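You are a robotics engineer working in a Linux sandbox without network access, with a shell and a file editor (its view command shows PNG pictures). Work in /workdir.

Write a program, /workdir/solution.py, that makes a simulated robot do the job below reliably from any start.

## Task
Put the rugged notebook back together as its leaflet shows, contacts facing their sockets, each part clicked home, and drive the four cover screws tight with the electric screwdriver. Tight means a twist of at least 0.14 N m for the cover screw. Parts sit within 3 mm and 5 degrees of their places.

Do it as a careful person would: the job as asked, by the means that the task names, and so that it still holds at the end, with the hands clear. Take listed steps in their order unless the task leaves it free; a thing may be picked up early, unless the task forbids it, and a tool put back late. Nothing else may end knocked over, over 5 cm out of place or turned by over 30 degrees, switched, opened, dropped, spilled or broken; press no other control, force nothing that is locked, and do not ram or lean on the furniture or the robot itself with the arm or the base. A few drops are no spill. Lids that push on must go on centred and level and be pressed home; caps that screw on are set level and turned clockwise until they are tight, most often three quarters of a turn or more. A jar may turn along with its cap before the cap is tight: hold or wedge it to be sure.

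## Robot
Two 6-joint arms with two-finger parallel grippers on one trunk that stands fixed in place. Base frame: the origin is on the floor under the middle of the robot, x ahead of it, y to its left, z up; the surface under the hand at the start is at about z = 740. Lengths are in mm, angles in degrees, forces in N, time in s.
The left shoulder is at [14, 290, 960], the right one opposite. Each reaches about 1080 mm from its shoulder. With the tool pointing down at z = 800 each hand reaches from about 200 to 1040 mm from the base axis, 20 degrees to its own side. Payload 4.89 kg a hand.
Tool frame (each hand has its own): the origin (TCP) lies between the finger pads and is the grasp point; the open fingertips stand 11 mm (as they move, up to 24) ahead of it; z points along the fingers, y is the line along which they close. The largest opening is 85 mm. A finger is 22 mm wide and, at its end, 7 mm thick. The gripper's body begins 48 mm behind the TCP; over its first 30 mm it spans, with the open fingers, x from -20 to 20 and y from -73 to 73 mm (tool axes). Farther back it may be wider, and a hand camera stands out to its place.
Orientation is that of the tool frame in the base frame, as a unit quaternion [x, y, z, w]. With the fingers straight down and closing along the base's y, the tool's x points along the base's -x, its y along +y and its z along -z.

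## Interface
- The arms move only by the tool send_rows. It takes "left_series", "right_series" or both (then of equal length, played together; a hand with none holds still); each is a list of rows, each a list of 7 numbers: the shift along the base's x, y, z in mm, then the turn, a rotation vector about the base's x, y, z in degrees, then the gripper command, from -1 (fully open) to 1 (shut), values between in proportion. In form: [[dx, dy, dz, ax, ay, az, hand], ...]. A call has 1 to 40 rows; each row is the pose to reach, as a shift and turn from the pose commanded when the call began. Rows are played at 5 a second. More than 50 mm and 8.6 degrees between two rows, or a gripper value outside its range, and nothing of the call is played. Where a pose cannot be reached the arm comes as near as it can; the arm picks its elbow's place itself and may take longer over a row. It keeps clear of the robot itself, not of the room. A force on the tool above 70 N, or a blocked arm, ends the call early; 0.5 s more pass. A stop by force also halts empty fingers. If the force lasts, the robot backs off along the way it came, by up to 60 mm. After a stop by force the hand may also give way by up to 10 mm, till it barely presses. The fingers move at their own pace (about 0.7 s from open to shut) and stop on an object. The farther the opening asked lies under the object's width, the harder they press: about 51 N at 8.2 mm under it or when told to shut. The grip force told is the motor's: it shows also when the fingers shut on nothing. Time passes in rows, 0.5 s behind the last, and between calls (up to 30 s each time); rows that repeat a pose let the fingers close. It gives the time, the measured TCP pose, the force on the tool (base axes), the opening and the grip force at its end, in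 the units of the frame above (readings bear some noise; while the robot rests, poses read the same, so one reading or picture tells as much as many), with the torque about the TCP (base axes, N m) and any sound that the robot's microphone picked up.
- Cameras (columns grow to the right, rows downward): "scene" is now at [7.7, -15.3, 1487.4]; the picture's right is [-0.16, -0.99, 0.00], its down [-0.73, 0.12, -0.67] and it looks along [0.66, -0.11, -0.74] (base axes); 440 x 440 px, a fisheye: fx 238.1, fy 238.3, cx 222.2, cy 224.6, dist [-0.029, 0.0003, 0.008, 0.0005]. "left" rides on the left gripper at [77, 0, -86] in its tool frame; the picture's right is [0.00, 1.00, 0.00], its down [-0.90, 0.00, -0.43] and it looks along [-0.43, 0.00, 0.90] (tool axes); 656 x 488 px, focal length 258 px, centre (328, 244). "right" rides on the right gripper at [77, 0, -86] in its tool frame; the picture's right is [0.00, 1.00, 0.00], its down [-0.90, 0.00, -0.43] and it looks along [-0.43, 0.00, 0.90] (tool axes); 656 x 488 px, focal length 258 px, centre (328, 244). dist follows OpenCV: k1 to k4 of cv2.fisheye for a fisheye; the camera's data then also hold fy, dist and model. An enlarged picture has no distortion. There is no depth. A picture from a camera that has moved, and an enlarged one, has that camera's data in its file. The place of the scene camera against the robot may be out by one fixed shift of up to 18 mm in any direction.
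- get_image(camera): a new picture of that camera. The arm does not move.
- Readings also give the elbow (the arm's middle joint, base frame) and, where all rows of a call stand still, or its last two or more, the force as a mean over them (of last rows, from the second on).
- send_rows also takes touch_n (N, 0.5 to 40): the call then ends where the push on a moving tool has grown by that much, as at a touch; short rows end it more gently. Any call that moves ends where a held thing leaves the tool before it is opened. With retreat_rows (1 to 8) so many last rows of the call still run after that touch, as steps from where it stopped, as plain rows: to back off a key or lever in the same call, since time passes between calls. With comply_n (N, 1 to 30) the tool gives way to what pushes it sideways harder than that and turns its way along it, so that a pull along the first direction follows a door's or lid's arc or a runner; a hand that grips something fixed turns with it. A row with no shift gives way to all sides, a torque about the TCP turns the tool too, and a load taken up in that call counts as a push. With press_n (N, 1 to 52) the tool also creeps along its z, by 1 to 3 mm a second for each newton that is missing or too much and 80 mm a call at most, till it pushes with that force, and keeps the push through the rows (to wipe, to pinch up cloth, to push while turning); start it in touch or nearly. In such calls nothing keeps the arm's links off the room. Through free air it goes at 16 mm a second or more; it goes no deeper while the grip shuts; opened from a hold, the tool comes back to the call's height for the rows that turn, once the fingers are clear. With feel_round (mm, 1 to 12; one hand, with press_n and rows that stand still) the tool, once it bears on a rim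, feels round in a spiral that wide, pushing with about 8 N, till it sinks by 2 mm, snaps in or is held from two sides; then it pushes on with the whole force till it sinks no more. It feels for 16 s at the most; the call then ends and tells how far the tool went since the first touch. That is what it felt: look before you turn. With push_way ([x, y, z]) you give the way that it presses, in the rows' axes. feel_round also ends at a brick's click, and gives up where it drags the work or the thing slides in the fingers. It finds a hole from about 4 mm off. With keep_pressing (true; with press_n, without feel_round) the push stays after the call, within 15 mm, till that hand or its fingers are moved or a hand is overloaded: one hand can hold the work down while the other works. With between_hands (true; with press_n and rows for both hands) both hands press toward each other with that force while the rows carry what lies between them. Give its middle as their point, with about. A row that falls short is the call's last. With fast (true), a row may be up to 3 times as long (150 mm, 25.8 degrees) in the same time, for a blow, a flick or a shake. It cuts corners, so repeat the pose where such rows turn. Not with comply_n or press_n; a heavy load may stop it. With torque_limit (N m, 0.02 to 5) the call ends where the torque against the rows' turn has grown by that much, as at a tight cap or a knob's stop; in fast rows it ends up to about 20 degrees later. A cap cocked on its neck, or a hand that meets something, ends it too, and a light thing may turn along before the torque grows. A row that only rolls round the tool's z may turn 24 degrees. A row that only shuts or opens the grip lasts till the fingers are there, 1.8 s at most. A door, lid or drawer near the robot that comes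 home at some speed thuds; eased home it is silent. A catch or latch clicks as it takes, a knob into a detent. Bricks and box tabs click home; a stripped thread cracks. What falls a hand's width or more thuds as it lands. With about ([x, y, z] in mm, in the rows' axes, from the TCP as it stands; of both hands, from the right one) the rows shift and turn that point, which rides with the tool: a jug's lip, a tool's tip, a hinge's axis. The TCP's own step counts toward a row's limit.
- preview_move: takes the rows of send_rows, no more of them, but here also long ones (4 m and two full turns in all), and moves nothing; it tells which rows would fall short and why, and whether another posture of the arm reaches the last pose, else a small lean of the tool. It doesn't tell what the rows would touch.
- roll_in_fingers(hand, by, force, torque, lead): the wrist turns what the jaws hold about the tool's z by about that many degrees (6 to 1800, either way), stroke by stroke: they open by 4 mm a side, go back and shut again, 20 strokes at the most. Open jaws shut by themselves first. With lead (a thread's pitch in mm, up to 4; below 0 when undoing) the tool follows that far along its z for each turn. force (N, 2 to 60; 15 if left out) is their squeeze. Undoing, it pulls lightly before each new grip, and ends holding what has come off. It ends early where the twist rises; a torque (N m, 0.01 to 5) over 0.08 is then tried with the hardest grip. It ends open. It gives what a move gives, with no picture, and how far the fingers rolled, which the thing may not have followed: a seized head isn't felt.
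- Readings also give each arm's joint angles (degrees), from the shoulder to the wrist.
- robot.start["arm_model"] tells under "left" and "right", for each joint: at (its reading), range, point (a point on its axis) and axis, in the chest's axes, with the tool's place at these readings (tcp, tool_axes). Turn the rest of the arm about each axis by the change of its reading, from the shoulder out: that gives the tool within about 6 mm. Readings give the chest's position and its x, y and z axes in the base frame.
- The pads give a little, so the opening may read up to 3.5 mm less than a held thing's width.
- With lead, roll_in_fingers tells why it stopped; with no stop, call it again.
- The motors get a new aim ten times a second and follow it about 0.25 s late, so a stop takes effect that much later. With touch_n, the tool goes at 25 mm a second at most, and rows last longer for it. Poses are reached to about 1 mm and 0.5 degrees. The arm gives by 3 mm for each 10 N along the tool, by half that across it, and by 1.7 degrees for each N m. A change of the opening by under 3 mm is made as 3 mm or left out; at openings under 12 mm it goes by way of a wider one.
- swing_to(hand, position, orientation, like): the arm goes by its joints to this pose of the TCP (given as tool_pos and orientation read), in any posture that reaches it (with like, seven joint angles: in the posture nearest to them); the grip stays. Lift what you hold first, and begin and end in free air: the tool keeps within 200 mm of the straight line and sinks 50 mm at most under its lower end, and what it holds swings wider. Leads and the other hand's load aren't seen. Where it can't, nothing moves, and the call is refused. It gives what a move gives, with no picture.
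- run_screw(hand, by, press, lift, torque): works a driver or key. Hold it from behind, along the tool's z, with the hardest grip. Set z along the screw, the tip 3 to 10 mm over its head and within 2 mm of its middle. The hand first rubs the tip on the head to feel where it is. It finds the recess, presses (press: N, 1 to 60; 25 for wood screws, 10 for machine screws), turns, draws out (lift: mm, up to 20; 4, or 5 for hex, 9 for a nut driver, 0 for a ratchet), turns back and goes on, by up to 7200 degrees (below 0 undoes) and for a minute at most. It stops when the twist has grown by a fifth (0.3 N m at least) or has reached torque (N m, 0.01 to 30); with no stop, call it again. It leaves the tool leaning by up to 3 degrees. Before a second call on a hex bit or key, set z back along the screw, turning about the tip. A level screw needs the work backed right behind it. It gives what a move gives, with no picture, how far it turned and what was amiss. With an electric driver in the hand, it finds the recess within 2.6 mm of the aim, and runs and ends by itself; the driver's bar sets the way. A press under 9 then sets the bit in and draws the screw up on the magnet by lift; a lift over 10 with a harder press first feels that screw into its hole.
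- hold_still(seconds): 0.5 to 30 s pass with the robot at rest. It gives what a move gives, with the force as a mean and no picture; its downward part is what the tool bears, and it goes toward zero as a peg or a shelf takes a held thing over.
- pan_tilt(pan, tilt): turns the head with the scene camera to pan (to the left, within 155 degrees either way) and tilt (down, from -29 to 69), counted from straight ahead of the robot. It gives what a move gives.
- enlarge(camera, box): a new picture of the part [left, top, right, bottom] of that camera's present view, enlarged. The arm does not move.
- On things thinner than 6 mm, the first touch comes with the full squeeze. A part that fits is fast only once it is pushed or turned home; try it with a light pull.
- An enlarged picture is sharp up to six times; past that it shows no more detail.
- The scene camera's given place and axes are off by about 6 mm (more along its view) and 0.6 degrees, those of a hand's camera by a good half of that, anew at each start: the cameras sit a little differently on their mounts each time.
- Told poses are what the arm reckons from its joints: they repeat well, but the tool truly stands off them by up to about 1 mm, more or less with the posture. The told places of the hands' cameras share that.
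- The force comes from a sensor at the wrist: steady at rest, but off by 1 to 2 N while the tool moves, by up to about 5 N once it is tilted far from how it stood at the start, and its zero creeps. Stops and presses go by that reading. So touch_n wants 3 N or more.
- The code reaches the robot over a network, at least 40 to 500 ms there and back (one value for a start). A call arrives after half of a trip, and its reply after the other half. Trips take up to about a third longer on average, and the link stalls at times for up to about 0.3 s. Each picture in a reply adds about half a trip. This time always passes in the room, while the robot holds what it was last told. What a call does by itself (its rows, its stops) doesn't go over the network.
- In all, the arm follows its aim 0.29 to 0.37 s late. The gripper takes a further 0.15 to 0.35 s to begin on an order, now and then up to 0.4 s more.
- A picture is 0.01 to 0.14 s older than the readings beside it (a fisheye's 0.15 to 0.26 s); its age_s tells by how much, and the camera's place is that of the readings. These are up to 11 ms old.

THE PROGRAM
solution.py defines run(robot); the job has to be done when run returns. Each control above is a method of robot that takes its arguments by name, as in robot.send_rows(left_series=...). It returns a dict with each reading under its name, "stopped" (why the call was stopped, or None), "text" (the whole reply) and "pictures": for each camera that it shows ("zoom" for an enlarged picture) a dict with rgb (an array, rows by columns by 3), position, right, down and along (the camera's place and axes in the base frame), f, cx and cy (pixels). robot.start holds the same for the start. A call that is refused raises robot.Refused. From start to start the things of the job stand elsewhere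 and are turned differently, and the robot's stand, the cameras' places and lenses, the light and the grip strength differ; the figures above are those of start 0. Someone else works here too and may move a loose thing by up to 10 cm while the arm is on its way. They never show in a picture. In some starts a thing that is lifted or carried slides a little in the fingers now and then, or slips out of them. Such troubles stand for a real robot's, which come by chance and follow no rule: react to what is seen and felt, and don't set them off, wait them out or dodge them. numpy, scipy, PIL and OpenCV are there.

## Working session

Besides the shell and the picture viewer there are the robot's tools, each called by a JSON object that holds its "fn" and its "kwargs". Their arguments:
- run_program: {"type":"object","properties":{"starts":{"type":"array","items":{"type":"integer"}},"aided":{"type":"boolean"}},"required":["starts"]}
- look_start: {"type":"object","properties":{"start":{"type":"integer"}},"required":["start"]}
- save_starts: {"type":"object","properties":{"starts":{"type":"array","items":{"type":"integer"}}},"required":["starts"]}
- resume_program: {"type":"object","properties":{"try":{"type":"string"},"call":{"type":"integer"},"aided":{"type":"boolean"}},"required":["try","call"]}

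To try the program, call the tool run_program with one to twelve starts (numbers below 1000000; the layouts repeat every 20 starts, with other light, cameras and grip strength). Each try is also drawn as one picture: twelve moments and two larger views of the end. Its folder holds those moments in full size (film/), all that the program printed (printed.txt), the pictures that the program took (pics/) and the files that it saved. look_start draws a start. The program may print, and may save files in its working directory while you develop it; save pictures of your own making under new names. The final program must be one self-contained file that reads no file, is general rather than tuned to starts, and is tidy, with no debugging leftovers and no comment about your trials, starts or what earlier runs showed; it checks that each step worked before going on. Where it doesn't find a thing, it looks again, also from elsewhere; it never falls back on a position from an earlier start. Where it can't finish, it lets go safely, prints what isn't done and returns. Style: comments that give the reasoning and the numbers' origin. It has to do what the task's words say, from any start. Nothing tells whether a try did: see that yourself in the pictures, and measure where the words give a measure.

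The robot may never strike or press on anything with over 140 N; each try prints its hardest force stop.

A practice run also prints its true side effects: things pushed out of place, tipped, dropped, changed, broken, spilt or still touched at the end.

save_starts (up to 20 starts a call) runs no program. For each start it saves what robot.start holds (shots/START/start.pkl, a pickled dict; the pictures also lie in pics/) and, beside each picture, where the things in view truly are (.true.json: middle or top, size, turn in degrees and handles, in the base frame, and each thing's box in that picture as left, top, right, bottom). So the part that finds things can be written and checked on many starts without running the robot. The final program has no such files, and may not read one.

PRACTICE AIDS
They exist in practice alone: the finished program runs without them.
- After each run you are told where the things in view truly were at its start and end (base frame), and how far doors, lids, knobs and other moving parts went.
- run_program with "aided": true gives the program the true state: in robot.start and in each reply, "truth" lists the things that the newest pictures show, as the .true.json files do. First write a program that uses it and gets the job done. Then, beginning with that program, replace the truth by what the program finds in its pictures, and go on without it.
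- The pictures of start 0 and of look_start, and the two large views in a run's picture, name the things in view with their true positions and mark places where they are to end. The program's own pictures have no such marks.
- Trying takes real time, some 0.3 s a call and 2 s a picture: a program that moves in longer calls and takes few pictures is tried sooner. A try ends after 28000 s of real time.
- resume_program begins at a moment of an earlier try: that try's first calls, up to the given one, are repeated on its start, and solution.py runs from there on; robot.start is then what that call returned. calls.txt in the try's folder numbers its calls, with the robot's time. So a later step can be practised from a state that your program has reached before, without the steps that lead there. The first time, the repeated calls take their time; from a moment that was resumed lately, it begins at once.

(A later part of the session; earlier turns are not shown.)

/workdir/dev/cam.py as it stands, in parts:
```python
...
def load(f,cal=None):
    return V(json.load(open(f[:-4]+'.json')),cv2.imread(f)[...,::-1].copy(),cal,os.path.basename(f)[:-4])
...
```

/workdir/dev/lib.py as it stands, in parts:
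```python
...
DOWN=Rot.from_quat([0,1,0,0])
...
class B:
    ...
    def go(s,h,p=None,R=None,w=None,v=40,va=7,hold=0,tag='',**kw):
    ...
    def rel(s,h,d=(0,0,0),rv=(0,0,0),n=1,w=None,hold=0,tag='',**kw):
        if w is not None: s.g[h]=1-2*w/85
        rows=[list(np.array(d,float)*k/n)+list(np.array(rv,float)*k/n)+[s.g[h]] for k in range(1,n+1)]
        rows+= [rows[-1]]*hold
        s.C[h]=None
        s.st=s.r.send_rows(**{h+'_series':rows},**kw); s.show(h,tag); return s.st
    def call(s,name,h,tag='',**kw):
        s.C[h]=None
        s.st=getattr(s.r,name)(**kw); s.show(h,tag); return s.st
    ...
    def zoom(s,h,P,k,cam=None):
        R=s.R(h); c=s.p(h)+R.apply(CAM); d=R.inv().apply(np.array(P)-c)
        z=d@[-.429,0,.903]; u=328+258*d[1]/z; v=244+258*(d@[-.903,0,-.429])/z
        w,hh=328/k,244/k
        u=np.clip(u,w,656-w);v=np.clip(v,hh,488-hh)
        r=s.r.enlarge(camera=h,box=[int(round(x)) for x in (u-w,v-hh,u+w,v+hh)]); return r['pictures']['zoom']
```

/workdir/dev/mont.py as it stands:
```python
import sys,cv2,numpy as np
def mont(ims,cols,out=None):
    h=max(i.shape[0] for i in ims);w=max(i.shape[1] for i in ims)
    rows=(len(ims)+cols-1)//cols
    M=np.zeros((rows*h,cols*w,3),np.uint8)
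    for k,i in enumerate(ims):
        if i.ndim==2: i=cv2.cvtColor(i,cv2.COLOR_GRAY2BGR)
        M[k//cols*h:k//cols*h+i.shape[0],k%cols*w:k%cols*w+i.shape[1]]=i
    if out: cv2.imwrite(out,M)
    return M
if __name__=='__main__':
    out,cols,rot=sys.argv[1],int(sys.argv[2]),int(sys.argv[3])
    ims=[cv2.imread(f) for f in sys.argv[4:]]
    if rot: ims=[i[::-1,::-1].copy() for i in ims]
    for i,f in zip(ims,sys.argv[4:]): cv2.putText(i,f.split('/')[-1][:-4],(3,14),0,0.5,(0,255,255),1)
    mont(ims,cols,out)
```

```bash
cd /workdir; cat runs/018_start3/log.txt; cat > dev/crop.py <<'EOF'
import sys,cv2
sys.path.insert(0,'/workdir/dev')
from mont import mont
out,cols,x0,y0,x1,y1,s=sys.argv[1],int(sys.argv[2]),*map(int,sys.argv[3:7]),float(sys.argv[7])
ims=[]
for f in sys.argv[8:]:
    i=cv2.resize(cv2.imread(f)[y0:y1,x0:x1],None,fx=s,fy=s,interpolation=cv2.INTER_CUBIC)
    cv2.putText(i,f.split('/')[-1][:-4],(3,14),0,0.5,(0,255,255),1); ims.append(i)
mont(ims,cols,out)
EOF
python dev/crop.py /tmp/m.png 5 250 140 410 380 2 $(ls runs/018_start3/pics/*zoom.png)
```

```text
z957 e[ 0.1  0.7 -0.5] t 249.9 right [714.1, -269.3, 956.5] [0.2, -0.1, 0.5] F [0.3, -0.3, -3.3] T [0.05, 0.05, 0.0] w 42.2 g 49.2 |  
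z955 e[ 0.3  0.7 -0.4] t 251.7 right [714.3, -269.3, 954.6] [0.2, -0.1, 0.5] F [-0.1, -0.3, -3.1] T [0.06, -0.02, 0.01] w 42.2 g 49.0 |  
z954 e[ 0.1  0.6 -0.3] t 253.4 right [714.1, -269.4, 953.7] [0.2, -0.1, 0.5] F [-0.4, -0.4, -3.0] T [0.07, -0.07, 0.01] w 42.2 g 49.5 |  
z953 e[0.1 0.6 0.5] t 255.1 right [714.1, -269.4, 953.5] [0.2, -0.1, 0.5] F [-0.3, -0.2, -0.7] T [0.04, -0.06, 0.02] w 42.2 g 49.3 |  
z952 e[0.1 0.6 1.4] t 256.8 right [714.1, -269.4, 953.4] [0.1, -0.1, 0.5] F [-0.3, -0.1, -0.1] T [0.0, -0.05, 0.02] w 42.2 g 49.6 |  
z951 e[ 0.1 -0.4  1.6] t 258.6 right [714.1, -270.4, 952.6] [0.1, -0.0, 0.5] F [-0.8, -0.3, 4.8] T [-0.01, 0.17, 0.02] w 42.2 g 49.2 |  
z950 e[0.5 0.3 2.6] t 260.3 right [714.5, -269.7, 952.6] [0.2, -0.1, 0.6] F [-0.8, 0.1, 9.7] T [0.01, 0.07, 0.03] w 42.2 g 49.0 |  
[([717.0, -270.0, 752.0], 13.0, 1, None), ([699.0, -295.0, 752.0], -125.0, 0, None), ([682.0, -320.0, 752.0], -125.0, 0, None), ([665.0, -345.0, 752.0], -125.0, 0, None), ([713.0, -270.0, 910.0], -179.0, 1, None), ([715.0, -270.0, 806.0], None, None, -985.3), ([690.0, -308.0, 745.0], -125.0, 0, None)]
z958 e[-0.3  0.1 -5.4] t 262.4 right [713.7, -269.9, 952.6] [0.1, -0.1, 0.5] F [0.3, 0.3, -2.4] T [-0.04, 0.02, -0.02] w 42.2 g 49.5 |  
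z970 e[-0.3  0.1 -0.5] t 265.1 right [713.7, -269.9, 969.5] [0.2, -0.1, 0.5] F [0.3, 0.1, -3.6] T [0.02, 0.05, 0.0] w 42.2 g 48.9 |  
[([716.0, -271.0, 752.0], -4.0, 0, None), ([699.0, -295.0, 752.0], -125.0, 0, None), ([682.0, -320.0, 752.0], -125.0, 0, None), ([665.0, -345.0, 752.0], -125.0, 0, None), ([712.0, -270.0, 924.0], -180.0, 2, None), ([715.0, -270.0, 820.0], None, None, -1358.4), ([690.0, -308.0, 745.0], -125.0, 0, None)]
```

View /tmp/m.png

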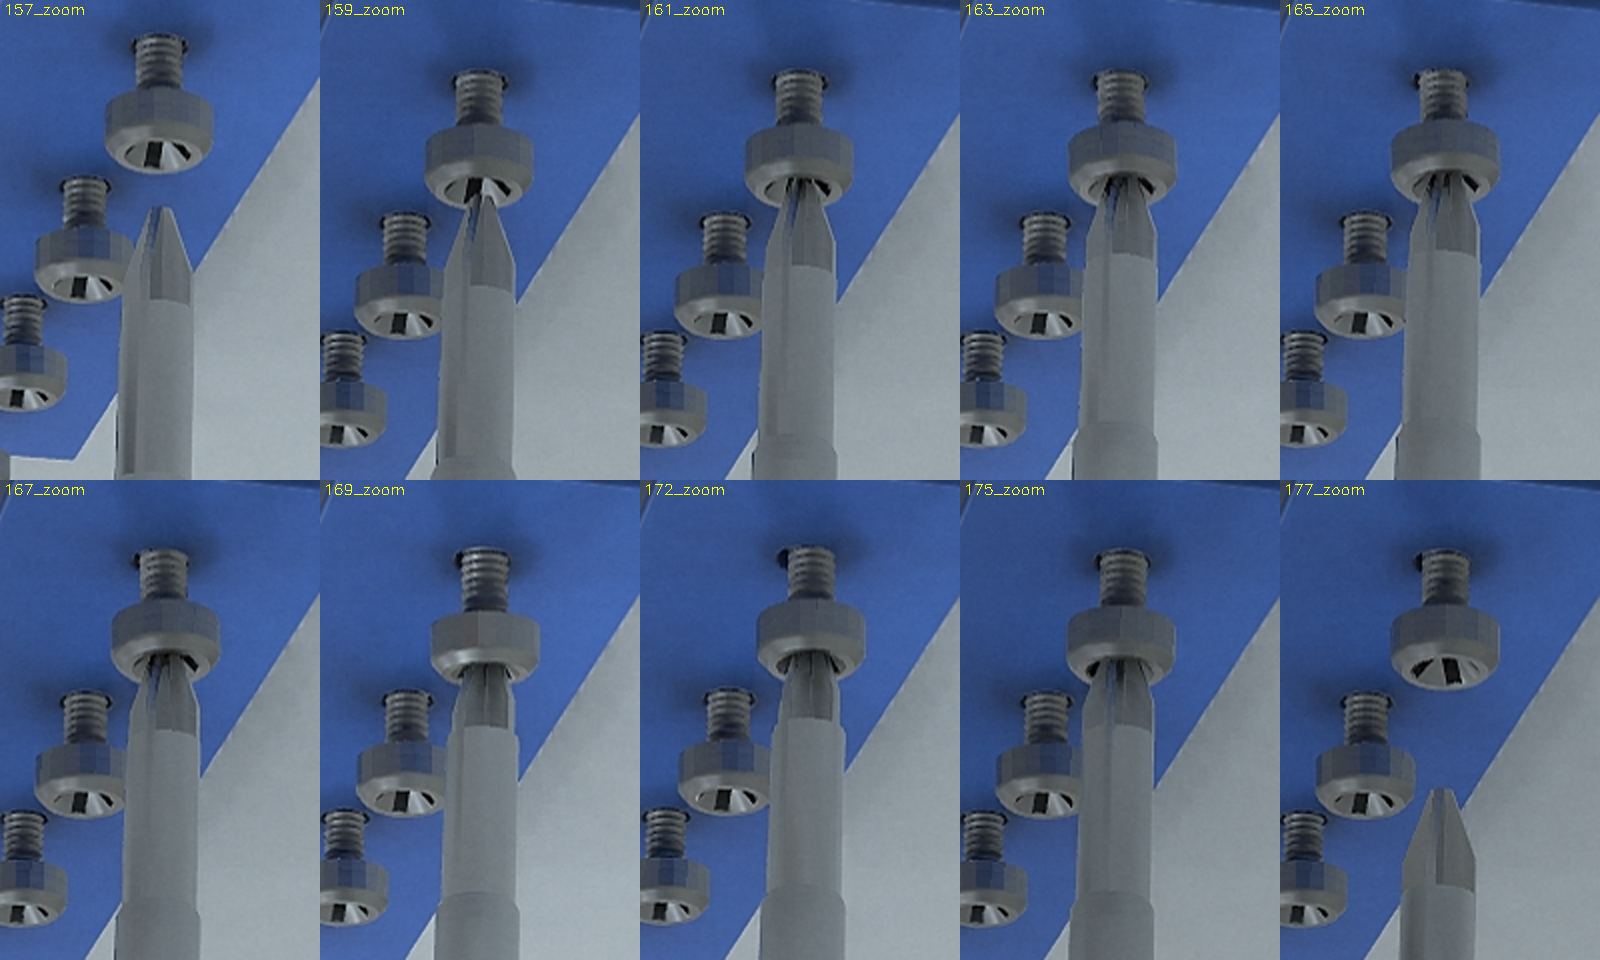

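```bash
cd /workdir; cat > solution.py <<'EOF'
import sys; sys.path.insert(0,'/workdir/dev')
from lib import *
def tr(b,h,name):
    r=b.r.get_image(camera=h)
    print([ (t['centre'],t.get('yaw'),t.get('tilt'),t.get('now')) for t in r['truth'] if name in t['name']],file=open('log.txt','a'))
def run(robot):
    b=B(robot); h='right'
    S=[716,-270]
    b.rel(h,[-.5,0,-7],n=3,hold=2); b.zoom('left',[*S,762],6)
    b.rel(h,[0,0,-5],n=3,hold=2); b.zoom('left',[*S,762],6)
    b.rel(h,[0,0,3],n=3,hold=2); b.zoom('left',[*S,762],6)
    tr(b,'left','screw')
    for k in range(7):
        b.rel(h,[0,0,1 if k<4 else 3],n=3,hold=2); b.zoom('left',[*S,762],6)
    tr(b,'left','screw')
EOF
```

```text
(no output)
```

{"fn": "resume_program", "kwargs": {"try": "017_start3", "call": 120, "aided": true}}

```text
start 3: the program ran to its end; ended at 268 s after 22 calls; force stops 0; side effects: lap tools power is still touched; picture: runs/019_start3/film.png
truly, at the start (base frame, mm): short memory module middle [691.0, 83.0, 756.0], turned -108.0 degrees; tabbed hard disk middle [667.0, 307.0, 749.0], turned -165.0 degrees; flat battery pack middle [371.0, 268.0, 748.0], turned 63.0 degrees; modular optical drive middle [505.0, 232.0, 771.0], turned 180.0 degrees; vented base cover middle [448.0, -401.0, 747.0], turned -13.0 degrees; cover screw middle [716.0, -270.0, 752.0], turned -124.0 degrees; cover screw middle [699.0, -295.0, 752.0], turned -124.0 degrees; cover screw middle [682.0, -320.0, 752.0], turned -124.0 degrees; cover screw middle [665.0, -345.0, 752.0], turned -124.0 degrees; electric cross screwdriver middle [682.0, -81.0, 899.0], turned -94.0 degrees; way bar (green end pushed in: it drives in; red: o middle [677.0, -81.0, 848.0], slid to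 5.0 (shut -5.0, open 5.0); foam rib middle [691.0, 83.0, 747.0], turned -108.0 degrees; rugged notebook middle [490.0, -70.0, 765.0], turned -90.0 degrees; electric cross screwdriver shaft middle [682.0, -81.0, 795.0], turned to 0.0 degrees (shut 0.0, open 360.0); blue screw stand middle [690.0, -308.0, 745.0], turned -124.0 degrees; tool block middle [683.0, -81.0, 775.0], turned -94.0 degrees
truly, at the end (base frame, mm): modular optical drive middle [491.0, 38.0, 772.0], turned 180.0 degrees; vented base cover middle [490.0, -135.0, 784.0], turned -90.0 degrees; cover screw middle [716.0, -270.0, 752.0], turned -19.0 degrees; cover screw middle [699.0, -295.0, 752.0], turned -124.0 degrees; cover screw middle [682.0, -320.0, 752.0], turned -124.0 degrees; cover screw middle [665.0, -345.0, 752.0], turned -124.0 degrees; electric cross screwdriver middle [713.0, -270.0, 922.0], turned -180.0 degrees; way bar (green end pushed in: it drives in; red: o middle [714.0, -265.0, 871.0], slid to 5.0 (shut -5.0, open 5.0); electric cross screwdriver shaft middle [715.0, -270.0, 818.0], turned to -293.2 degrees (shut 0.0, open 360.0); tool block middle [683.0, -81.0, 775.0], turned -94.0 degrees; blue screw stand middle [690.0, -308.0, 745.0], turned -124.0 degrees; foam rib middle [691.0, 83.0, 747.0], turned -108.0 degrees; rugged notebook middle [490.0, -70.0, 765.0], turned -90.0 degrees; leaflet middle [864.0, 163.0, 873.0], turned -89.0 degrees; yellow power plug middle [695.0, -595.0, 745.0], turned -90.0 degrees
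truly, parts that move: way bar (green end pushed in: it drives in; red: o slides from -5 (shut) to 5 (open) mm: 5 at the start, 5 to 5 on the way, 5 at the end; electric cross screwdriver shaft turns from 0 (shut) to 360 (open) degrees: 0 at the start, -293.2 to 0 on the way, -293.2 at the end
```

```bash
cd /workdir; cat runs/019_start3/log.txt; python dev/crop.py /tmp/m.png 5 250 140 410 380 2 $(ls runs/019_start3/pics/*zoom.png | tail -10)
```

```text
 t 250.1 right [713.4, -269.3, 953.7] [0.2, -0.1, 0.5] F [0.2, -0.1, -2.9] T [0.02, 0.01, 0.0] w 42.2 g 49.2 |  
 t 252.1 right [714.0, -269.2, 953.2] [0.1, -0.3, 0.5] F [0.9, -0.3, 2.7] T [-0.05, -0.01, -0.01] w 42.2 g 49.3 |  
 t 254.0 right [713.6, -269.3, 952.7] [0.1, -0.2, 0.5] F [0.1, 0.0, -0.1] T [0.01, -0.05, -0.01] w 42.2 g 48.7 |  
[([716.0, -270.0, 752.0], -19.0, 2, None), ([699.0, -295.0, 752.0], -124.0, 0, None), ([682.0, -320.0, 752.0], -124.0, 0, None), ([665.0, -345.0, 752.0], -124.0, 0, None), ([712.0, -270.0, 910.0], -180.0, 1, None), ([715.0, -270.0, 806.0], None, None, -293.2), ([690.0, -308.0, 745.0], -124.0, 0, None)]
 t 256.1 right [713.7, -269.4, 952.8] [0.1, -0.1, 0.6] F [0.1, -0.1, -2.6] T [0.02, -0.02, 0.0] w 42.2 g 49.1 |  
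 t 258.0 right [713.7, -269.6, 953.7] [0.1, -0.1, 0.6] F [-0.2, 0.2, -3.4] T [-0.01, -0.02, 0.0] w 42.2 g 49.6 |  
 t 259.9 right [713.7, -269.4, 954.6] [0.2, -0.1, 0.6] F [0.1, -0.1, -3.5] T [0.02, 0.02, -0.01] w 42.2 g 49.2 |  
 t 261.9 right [713.9, -269.5, 955.6] [0.2, -0.1, 0.6] F [0.5, 0.1, -3.8] T [-0.01, 0.07, -0.01] w 42.2 g 49.0 |  
 t 263.8 right [713.9, -269.5, 958.6] [0.2, -0.1, 0.6] F [0.1, 0.2, -3.8] T [-0.03, 0.0, 0.0] w 42.2 g 49.3 |  
 t 265.7 right [714.0, -269.6, 961.6] [0.2, -0.1, 0.6] F [0.2, 0.0, -4.0] T [0.02, 0.01, -0.02] w 42.2 g 49.6 |  
 t 267.6 right [714.2, -269.5, 964.5] [0.2, -0.1, 0.6] F [0.4, -0.1, -3.3] T [0.02, 0.06, -0.02] w 42.2 g 49.3 |  
[([716.0, -270.0, 752.0], -19.0, 2, None), ([699.0, -295.0, 752.0], -124.0, 0, None), ([682.0, -320.0, 752.0], -124.0, 0, None), ([665.0, -345.0, 752.0], -124.0, 0, None), ([713.0, -270.0, 922.0], -180.0, 1, None), ([715.0, -270.0, 818.0], None, None, -293.2), ([690.0, -308.0, 745.0], -124.0, 0, None)]
```

View /tmp/m.png

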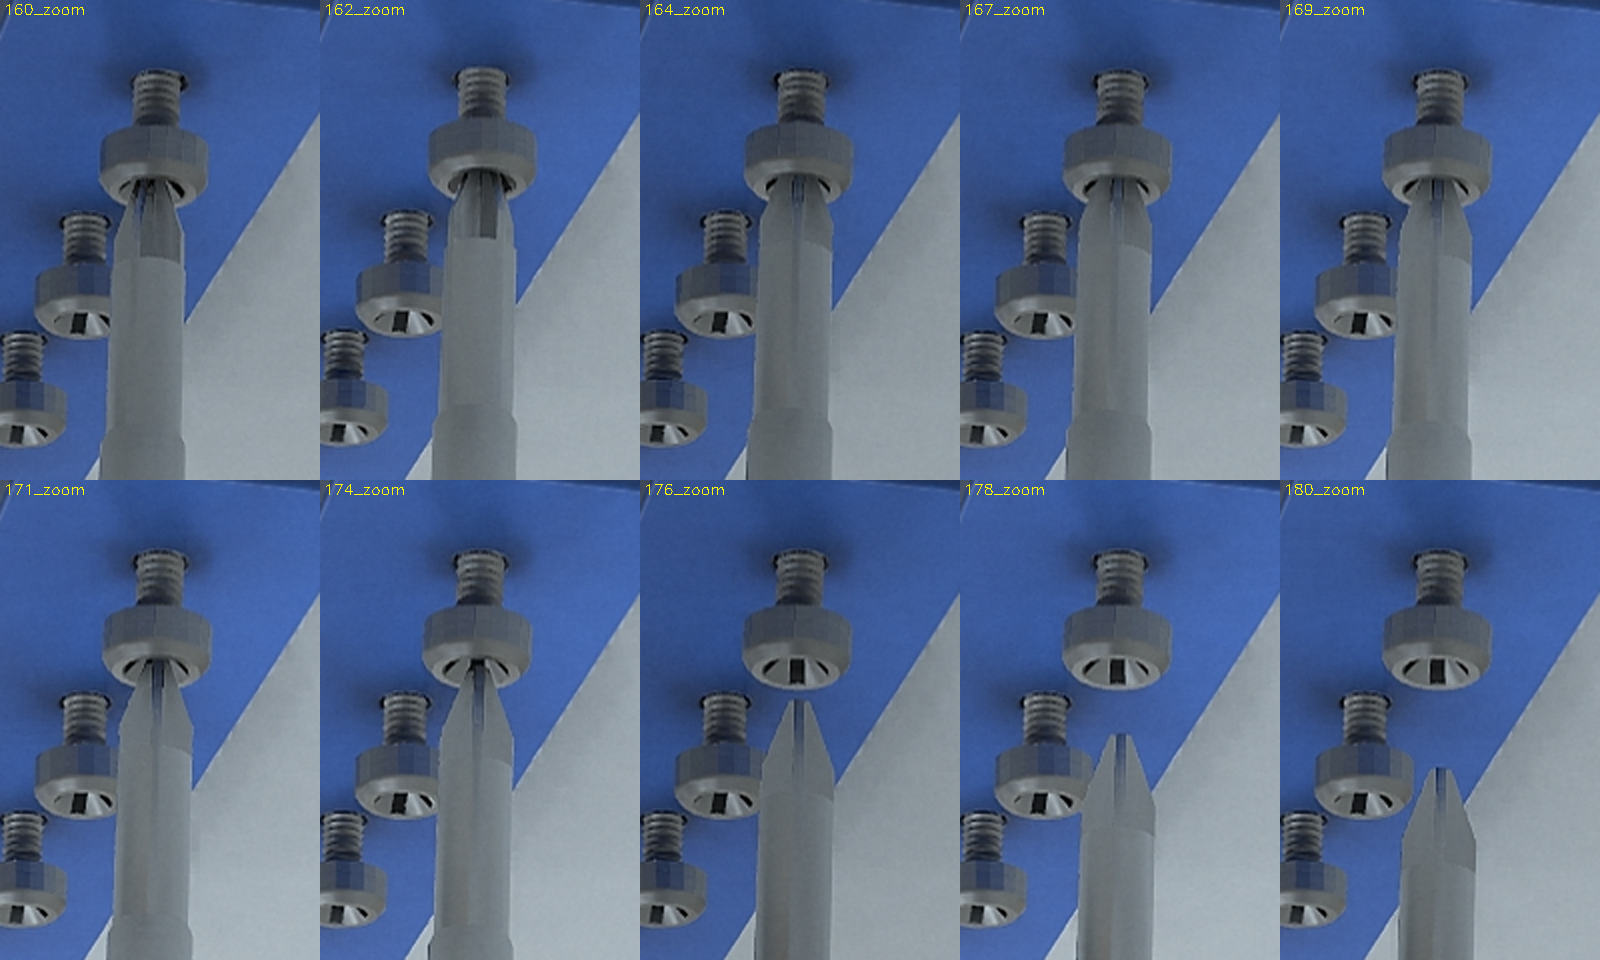

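```bash
cd /workdir; cat > solution.py <<'EOF'
import sys; sys.path.insert(0,'/workdir/dev')
from lib import *
def tr(b,h,name):
    r=b.r.get_image(camera=h)
    print([ (t['centre'],t.get('yaw'),t.get('tilt'),t.get('now')) for t in r['truth'] if name in t['name']],file=open('log.txt','a'))
def run(robot):
    b=B(robot); h='right'
    S=[716,-270]
    for kw in (dict(by=7200,press=8,lift=8),dict(by=90,press=3,lift=4),dict(by=-360,press=5,lift=12)):
        b.call('run_screw',h,hand=h,tag='pick'+str(kw),**kw); b.zoom('left',[*S,770],4); tr(b,'left','screw')
        if 'nothing' not in str(b.st['stopped']): print(b.st['text']); break
        b.go(h,[714,-270,961],DOWN,v=10,hold=2); b.zoom('left',[*S,770],4)
EOF
```

```text
(no output)
```

{"fn": "resume_program", "kwargs": {"try": "017_start3", "call": 120, "aided": true}}

```text
start 3: the program ran to its end; ended at 528 s after 15 calls; force stops 0; side effects: lap tools power is still touched; picture: runs/020_start3/film.png
truly, at the start (base frame, mm): short memory module middle [691.0, 83.0, 756.0], turned -108.0 degrees; tabbed hard disk middle [667.0, 307.0, 749.0], turned -165.0 degrees; flat battery pack middle [371.0, 268.0, 748.0], turned 63.0 degrees; modular optical drive middle [505.0, 232.0, 771.0], turned 180.0 degrees; vented base cover middle [448.0, -401.0, 747.0], turned -13.0 degrees; cover screw middle [716.0, -270.0, 752.0], turned -124.0 degrees; cover screw middle [699.0, -295.0, 752.0], turned -124.0 degrees; cover screw middle [682.0, -320.0, 752.0], turned -124.0 degrees; cover screw middle [665.0, -345.0, 752.0], turned -124.0 degrees; electric cross screwdriver middle [682.0, -81.0, 899.0], turned -94.0 degrees; way bar (green end pushed in: it drives in; red: o middle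 [677.0, -81.0, 848.0], slid to 5.0 (shut -5.0, open 5.0); foam rib middle [691.0, 83.0, 747.0], turned -108.0 degrees; rugged notebook middle [490.0, -70.0, 765.0], turned -90.0 degrees; electric cross screwdriver shaft middle [682.0, -81.0, 795.0], turned to 0.0 degrees (shut 0.0, open 360.0); blue screw stand middle [690.0, -308.0, 745.0], turned -124.0 degrees; tool block middle [683.0, -81.0, 775.0], turned -94.0 degrees
truly, at the end (base frame, mm): modular optical drive middle [491.0, 38.0, 772.0], turned 180.0 degrees; vented base cover middle [490.0, -135.0, 784.0], turned -90.0 degrees; cover screw middle [716.0, -269.0, 752.0], turned 58.0 degrees; cover screw middle [699.0, -295.0, 752.0], turned -125.0 degrees; cover screw middle [682.0, -320.0, 752.0], turned -125.0 degrees; cover screw middle [665.0, -344.0, 752.0], turned -125.0 degrees; electric cross screwdriver middle [713.0, -271.0, 915.0], turned -180.0 degrees; way bar (green end pushed in: it drives in; red: o middle [714.0, -266.0, 865.0], slid to 5.0 (shut -5.0, open 5.0); electric cross screwdriver shaft middle [715.0, -270.0, 811.0], turned to -2077.9 degrees (shut 0.0, open 360.0); tool block middle [683.0, -81.0, 775.0], turned -94.0 degrees; blue screw stand middle [691.0, -307.0, 745.0], turned -125.0 degrees; foam rib middle [691.0, 83.0, 747.0], turned -108.0 degrees; rugged notebook middle [490.0, -70.0, 765.0], turned -90.0 degrees; leaflet middle [864.0, 163.0, 873.0], turned -89.0 degrees; yellow power plug middle [695.0, -595.0, 745.0], turned -90.0 degrees
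truly, parts that move: way bar (green end pushed in: it drives in; red: o slides from -5 (shut) to 5 (open) mm: 5 at the start, 5 to 5 on the way, 5 at the end; electric cross screwdriver shaft turns from 0 (shut) to 360 (open) degrees: 0 at the start, -2077.9 to 0 on the way, -2077.9 at the end
```

```bash
cd /workdir; cat runs/020_start3/log.txt; python dev/crop.py /tmp/m.png 6 250 140 410 400 2 $(ls runs/020_start3/pics/*zoom.png | tail -10)
```

```text
pick{'by': 7200, 'press': 8, 'lift': 8} t 334.0 right [713.0, -270.3, 985.1] [0.2, -0.1, 0.5] F [-0.1, -0.3, -3.6] T [0.06, -0.03, 0.01] w 42.2 g 49.0 | nothing hangs on the bit ['turned: 0.0']
[([715.0, -270.0, 752.0], -17.0, 2, None), ([699.0, -295.0, 752.0], -125.0, 0, None), ([682.0, -320.0, 752.0], -125.0, 0, None), ([665.0, -344.0, 752.0], -125.0, 0, None), ([712.0, -271.0, 939.0], -179.0, 1, None), ([714.0, -270.0, 835.0], None, None, -1011.3), ([691.0, -307.0, 745.0], -125.0, 0, None)]
 e[-0.6 -0.3  0.4] t 336.1 right [713.4, -270.3, 961.4] [0.2, -0.1, -0.0] F [-0.3, -0.1, -3.3] T [0.05, -0.04, -0.01] w 42.2 g 49.1 |  
pick{'by': 90, 'press': 3, 'lift': 4} t 410.3 right [714.9, -268.4, 979.7] [-0.8, -0.2, -66.0] F [-0.2, -0.1, -3.7] T [0.03, -0.02, -0.02] w 42.2 g 49.3 | nothing hangs on the bit ['turned: 0.0']
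[([716.0, -271.0, 752.0], 67.0, 0, None), ([699.0, -295.0, 752.0], -125.0, 0, None), ([682.0, -320.0, 752.0], -125.0, 0, None), ([665.0, -345.0, 752.0], -125.0, 0, None), ([714.0, -268.0, 934.0], 114.0, 2, None), ([714.0, -271.0, 830.0], None, None, -1581.4), ([690.0, -308.0, 745.0], -125.0, 0, None)]
 e[-0.4  0.   0.3] t 413.8 right [713.6, -270.0, 961.3] [0.1, -0.3, -0.1] F [-0.2, -0.1, -3.3] T [0.03, -0.04, -0.02] w 42.2 g 48.9 |  
pick{'by': -360, 'press': 5, 'lift': 12} t 523.9 right [713.7, -267.8, 987.5] [0.7, -0.3, 65.8] F [0.2, -0.3, -3.6] T [0.05, 0.02, -0.02] w 42.2 g 49.3 | nothing hangs on the bit ['turned: 0.0']
[([716.0, -269.0, 752.0], 58.0, 15, None), ([699.0, -295.0, 752.0], -125.0, 0, None), ([682.0, -320.0, 752.0], -125.0, 0, None), ([665.0, -344.0, 752.0], -125.0, 0, None), ([713.0, -269.0, 941.0], -114.0, 2, None), ([713.0, -266.0, 838.0], None, None, -2077.9), ([691.0, -307.0, 745.0], -125.0, 0, None)]
 e[ 0.4 -0.4  0.3] t 527.4 right [714.4, -270.4, 961.3] [0.1, 0.2, 0.2] F [0.6, -0.3, -3.2] T [0.04, 0.07, -0.02] w 42.2 g 48.8 |  
```

View /tmp/m.png

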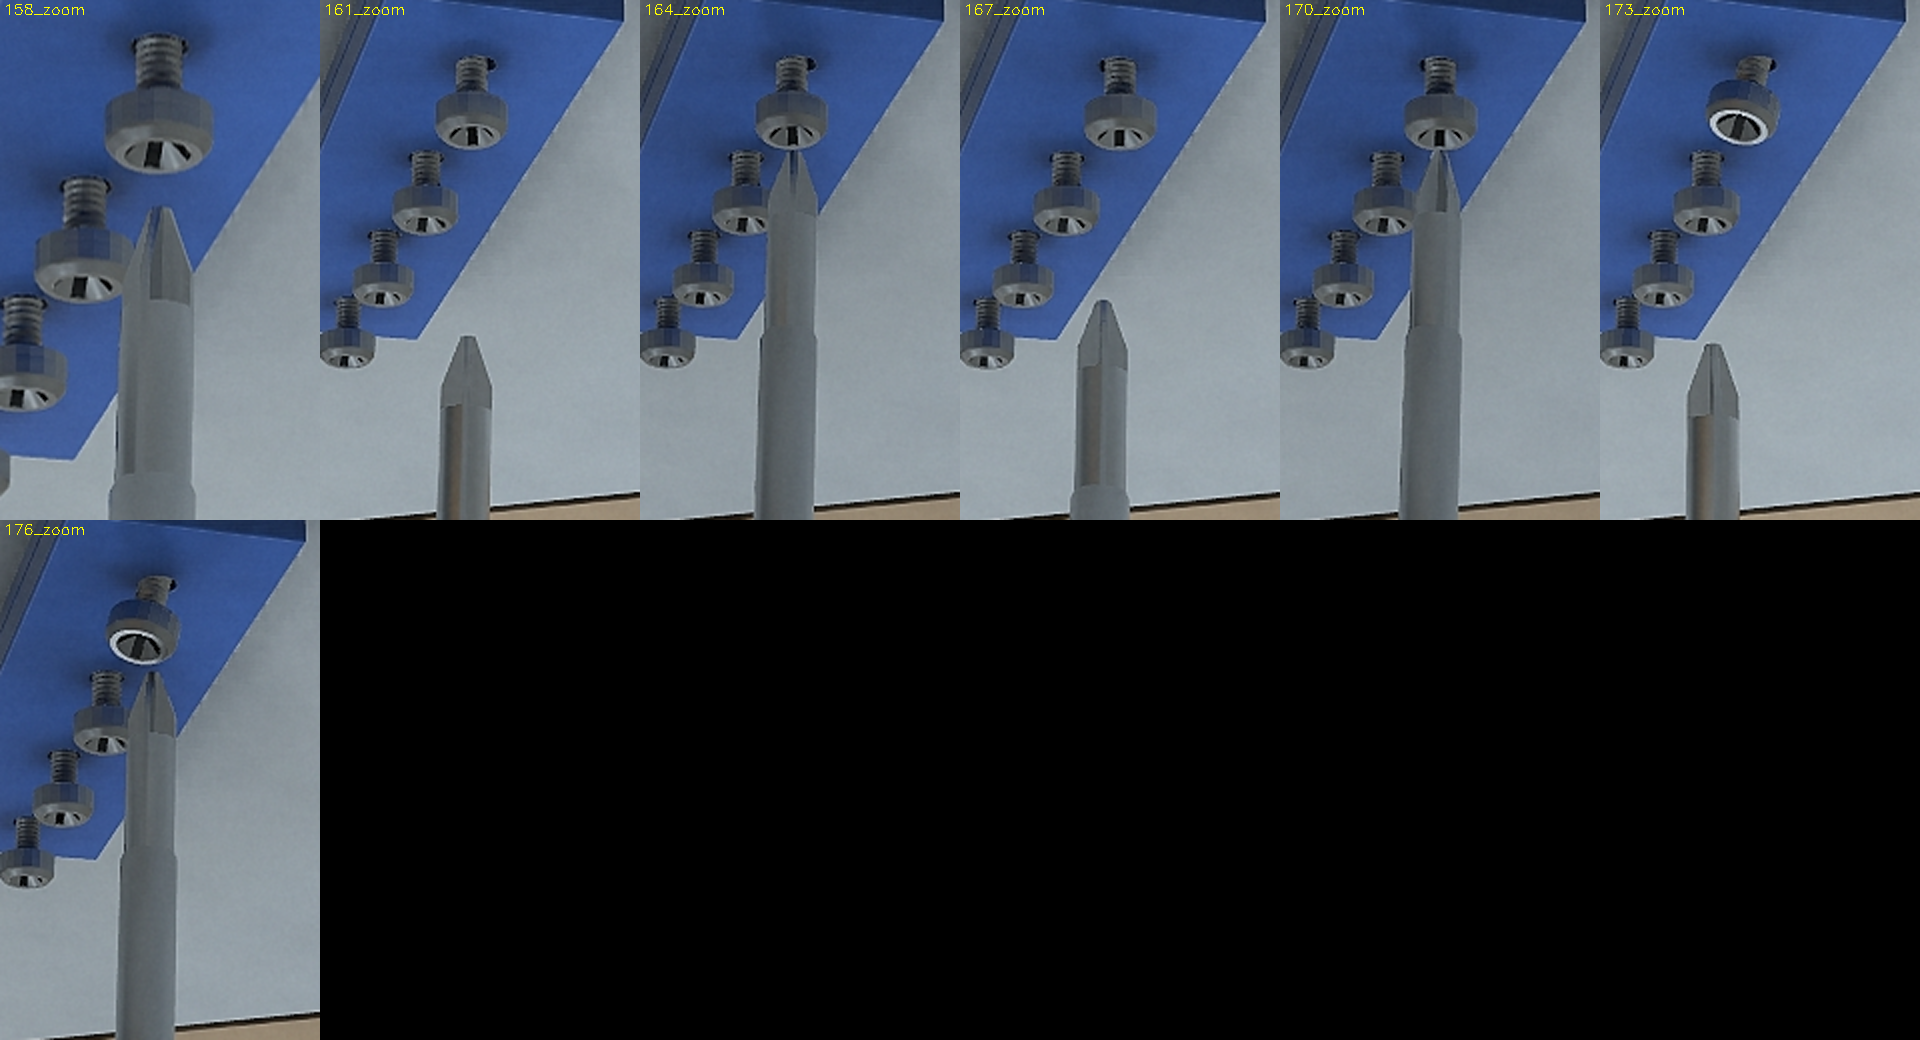

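```bash
cd /workdir; python - <<'EOF'
import json,glob
names={}
for f in glob.glob('shots/*/pics/*.true.json')+glob.glob('start0/pics/*.json'):
    d=json.load(open(f))
    if isinstance(d,dict): 
        d=d.get('things',[])
    for t in d:
        names.setdefault(t['name'],t)
for k,t in names.items(): print(json.dumps(t)[:420])
EOF
ls runs/*/pics | head -150 | tr '\n' ' '
```

```text
{"name": "short memory module", "centre": [691.0, 83.0, 756.0], "size": [30.0, 68.0, 4.0], "yaw": -108.0, "tilt": 0, "foot_top_z": [754.0, 758.0], "box": [193, 239, 205, 251]}
{"name": "tabbed hard disk", "centre": [667.0, 307.0, 749.0], "size": [100.0, 70.0, 19.0], "yaw": -165.0, "tilt": 0, "foot_top_z": [740.0, 759.0], "box": [139, 240, 156, 262]}
{"name": "flat battery pack", "centre": [371.0, 268.0, 748.0], "size": [130.0, 54.0, 17.0], "yaw": 63.0, "tilt": 0, "foot_top_z": [740.0, 757.0], "box": [122, 296, 161, 328]}
{"name": "modular optical drive", "centre": [505.0, 232.0, 771.0], "size": [130.0, 23.0, 146.0], "yaw": 180.0, "tilt": 90, "foot_top_z": [759.0, 782.0], "box": [131, 262, 177, 296]}
{"name": "vented base cover", "centre": [448.0, -401.0, 747.0], "size": [186.0, 216.0, 14.0], "yaw": -13.0, "tilt": 0, "foot_top_z": [740.0, 754.0], "box": [294, 266, 355, 323]}
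{"name": "cover screw", "centre": [716.0, -270.0, 752.0], "size": [9.0, 9.0, 16.0], "yaw": -124.0, "tilt": 0, "foot_top_z": [744.0, 760.0]}
{"name": "electric cross screwdriver", "centre": [682.0, -81.0, 899.0], "size": [42.0, 42.0, 134.0], "yaw": -94.0, "tilt": 0, "foot_top_z": [832.0, 966.0], "box": [234, 203, 247, 234]}
{"name": "way bar (green end pushed in: it drives in; red: o", "centre": [677.0, -81.0, 848.0], "moves": "slides", "axis": [-1.0, 0.06, -0.01], "now": 5.0, "shut_open": [-5.0, 5.0]}
{"name": "foam rib", "centre": [691.0, 83.0, 747.0], "size": [40.0, 80.0, 14.0], "yaw": -108.0, "tilt": 0, "foot_top_z": [740.0, 754.0], "box": [191, 242, 206, 255]}
{"name": "rugged notebook", "centre": [490.0, -70.0, 765.0], "size": [340.0, 240.0, 50.0], "yaw": -90.0, "tilt": 0, "foot_top_z": [740.0, 790.0], "box": [186, 255, 293, 316]}
{"name": "electric cross screwdriver shaft", "centre": [682.0, -81.0, 795.0], "moves": "turns", "axis": [-0.01, 0.0, 1.0], "pivot": [683.0, -81.0, 746.0], "now": 0.0, "shut_open": [0.0, 360.0]}
{"name": "blue screw stand", "centre": [690.0, -308.0, 745.0], "size": [122.0, 30.0, 10.0], "yaw": -124.0, "tilt": 0, "foot_top_z": [740.0, 750.0], "box": [275, 237, 304, 256]}
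{"name": "tool block", "centre": [683.0, -81.0, 775.0], "size": [105.0, 70.0, 70.0], "yaw": -94.0, "tilt": 0, "foot_top_z": [740.0, 810.0], "box": [225, 231, 253, 256]}
{"name": "foam block", "centre": [600.0, 217.0, 749.0], "size": [100.0, 100.0, 19.0], "yaw": -78.0, "tilt": 0, "foot_top_z": [740.0, 759.0]}
{"name": "leaflet", "centre": [982.0, 358.0, 873.0], "size": [420.0, 193.0, 265.0], "yaw": -92.0, "tilt": 0, "foot_top_z": [740.0, 1005.0], "box": [91, 85, 188, 156]}
{"name": "heat sink", "centre": [730.0, 605.0, 760.0], "size": [80.0, 124.0, 41.0], "yaw": -90.0, "tilt": 0, "foot_top_z": [740.0, 781.0], "box": [75, 168, 96, 188]}
{"name": "cooler fan", "centre": [590.0, 605.0, 748.0], "size": [60.0, 50.0, 16.0], "yaw": -90.0, "tilt": 0, "foot_top_z": [740.0, 756.0], "box": [70, 194, 86, 207]}
{"name": "boot stick", "centre": [570.0, 460.0, 767.0], "size": [18.0, 9.0, 45.0], "yaw": -90.0, "tilt": 0, "foot_top_z": [745.0, 790.0]}
{"name": "stick holder", "centre": [570.0, 460.0, 747.0], "size": [40.0, 30.0, 14.0], "yaw": -90.0, "tilt": 0, "foot_top_z": [740.0, 754.0], "box": [83, 247, 94, 255]}
{"name": "yellow power plug", "centre": [745.0, -595.0, 745.0], "size": [11.0, 11.0, 50.0], "yaw": -90.0, "tilt": 90, "foot_top_z": [740.0, 751.0]}
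{"name": "yellow power lead", "centre": [690.0, -505.0, 743.0], "corners": [[772.0, -565.0, 745.0], [772.0, -445.0, 745.0], [652.0, -455.0, 742.0], [645.0, -548.0, 742.0]], "top_z": 745.0, "box": [310, 158, 340, 183]}
runs/002_start1/pics: 000_left.json 000_left.png 000_right.json 000_right.png 000_scene.json 000_scene.png  runs/003_start5/pics: 000_left.json 000_left.png 000_right.json 000_right.png 000_scene.json 000_scene.png 002_left.json 002_left.png 003_zoom.json 003_zoom.png 004_zoom.json 004_zoom.png  runs/004_start5/pics: 002_zoom.json 002_zoom.png 003_zoom.json 003_zoom.png 004_zoom.json 004_zoom.png 005_zoom.json 005_zoom.png 006_zoom.json 006_zoom.png 007_zoom.json 007_zoom.png 008_zoom.json 008_zoom.png 009_zoom.json 009_zoom.png 010_zoom.json 010_zoom.png  runs/005_start3/pics: 000_left.json 000_left.png 000_right.json 000_right.png 000_scene.json 000_scene.png 003_left.json 003_left.png 004_zoom.json 004_zoom.png 005_zoom.json 005_zoom.png 006_zoom.json 006_zoom.png 007_zoom.json 007_zoom.png 008_zoom.json 008_zoom.png 011_zoom.json 011_zoom.png 012_zoom.json 012_zoom.png 013_zoom.json 013_zoom.png 014_zoom.json 014_zoom.png 015_zoom.json 015_zoom.png 017_zoom.json 017_zoom.png 018_zoom.json 018_zoom.png 019_zoom.json 019_zoom.png 021_zoom.json 021_zoom.png 022_zoom.json 022_zoom.png 024_left.json 024_left.png 025_zoom.json 025_zoom.png 028_zoom.json 028_zoom.png 030_zoom.json 030_zoom.png 033_zoom.json 033_zoom.png 035_zoom.json 035_zoom.png 038_zoom.json 038_zoom.png 040_zoom.json 040_zoom.png 042_zoom.json 042_zoom.png 045_zoom.json 045_zoom.png  runs/006_start1/pics: 000_left.json 000_left.png 000_right.json 000_right.png 000_scene.json 000_scene.png 005_zoom.json 005_zoom.png 006_left.json 006_left.png 009_zoom.json 009_zoom.png 010_left.json 010_left.png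 014_zoom.json 014_zoom.png 018_zoom.json 018_zoom.png 021_zoom.json 021_zoom.png 025_zoom.json 025_zoom.png 028_zoom.json 028_zoom.png 032_zoom.json 032_zoom.png 035_zoom.json 035_zoom.png 039_zoom.json 039_zoom.png 043_zoom.json 043_zoom.png 050_zoom.json 050_zoom.png 051_right.json 051_right.png 054_zoom.json 054_zoom.png 055_right.json 055_right.png 059_zoom.json 059_zoom.png 063_zoom.json 063_zoom.png 066_zoom.json 066_zoom.png 070_zoom.json 
```

```bash
cd /workdir; python dev/mont.py /tmp/m.png 3 0 runs/004_start5/pics/00[2-9]_zoom.png runs/004_start5/pics/010_zoom.png; cat runs/004_start5/solution.py
```

```text
import numpy as np, os, pickle
from scipy.spatial.transform import Rotation as Rot
def run(robot):
    st=robot.start
    def go(hand,p,R,g=-1):
        nonlocal st
        p0=np.array(st[hand+'_tool_pos']);R0=Rot.from_quat(st[hand+'_orientation'])
        d=np.array(p)-p0; rv=(R*R0.inv()).as_rotvec(degrees=True)
        n=int(max(np.linalg.norm(d)/40,np.linalg.norm(rv)/7))+1
        rows=[list(d*k/n)+list(rv*k/n)+[g] for k in range(1,n+1)]
        st=robot.send_rows(**{hand+'_series':rows})
    D=Rot.from_quat([0,1,0,0])
    for cx,cy in [(438,262),(365,262),(290,262),(215,258),(438,198),(365,198),(292,196),(402,138),(258,132)]:
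        r=robot.enlarge(camera='left',box=[cx-54,cy-40,cx+54,cy+40]);print(r['text'])
```

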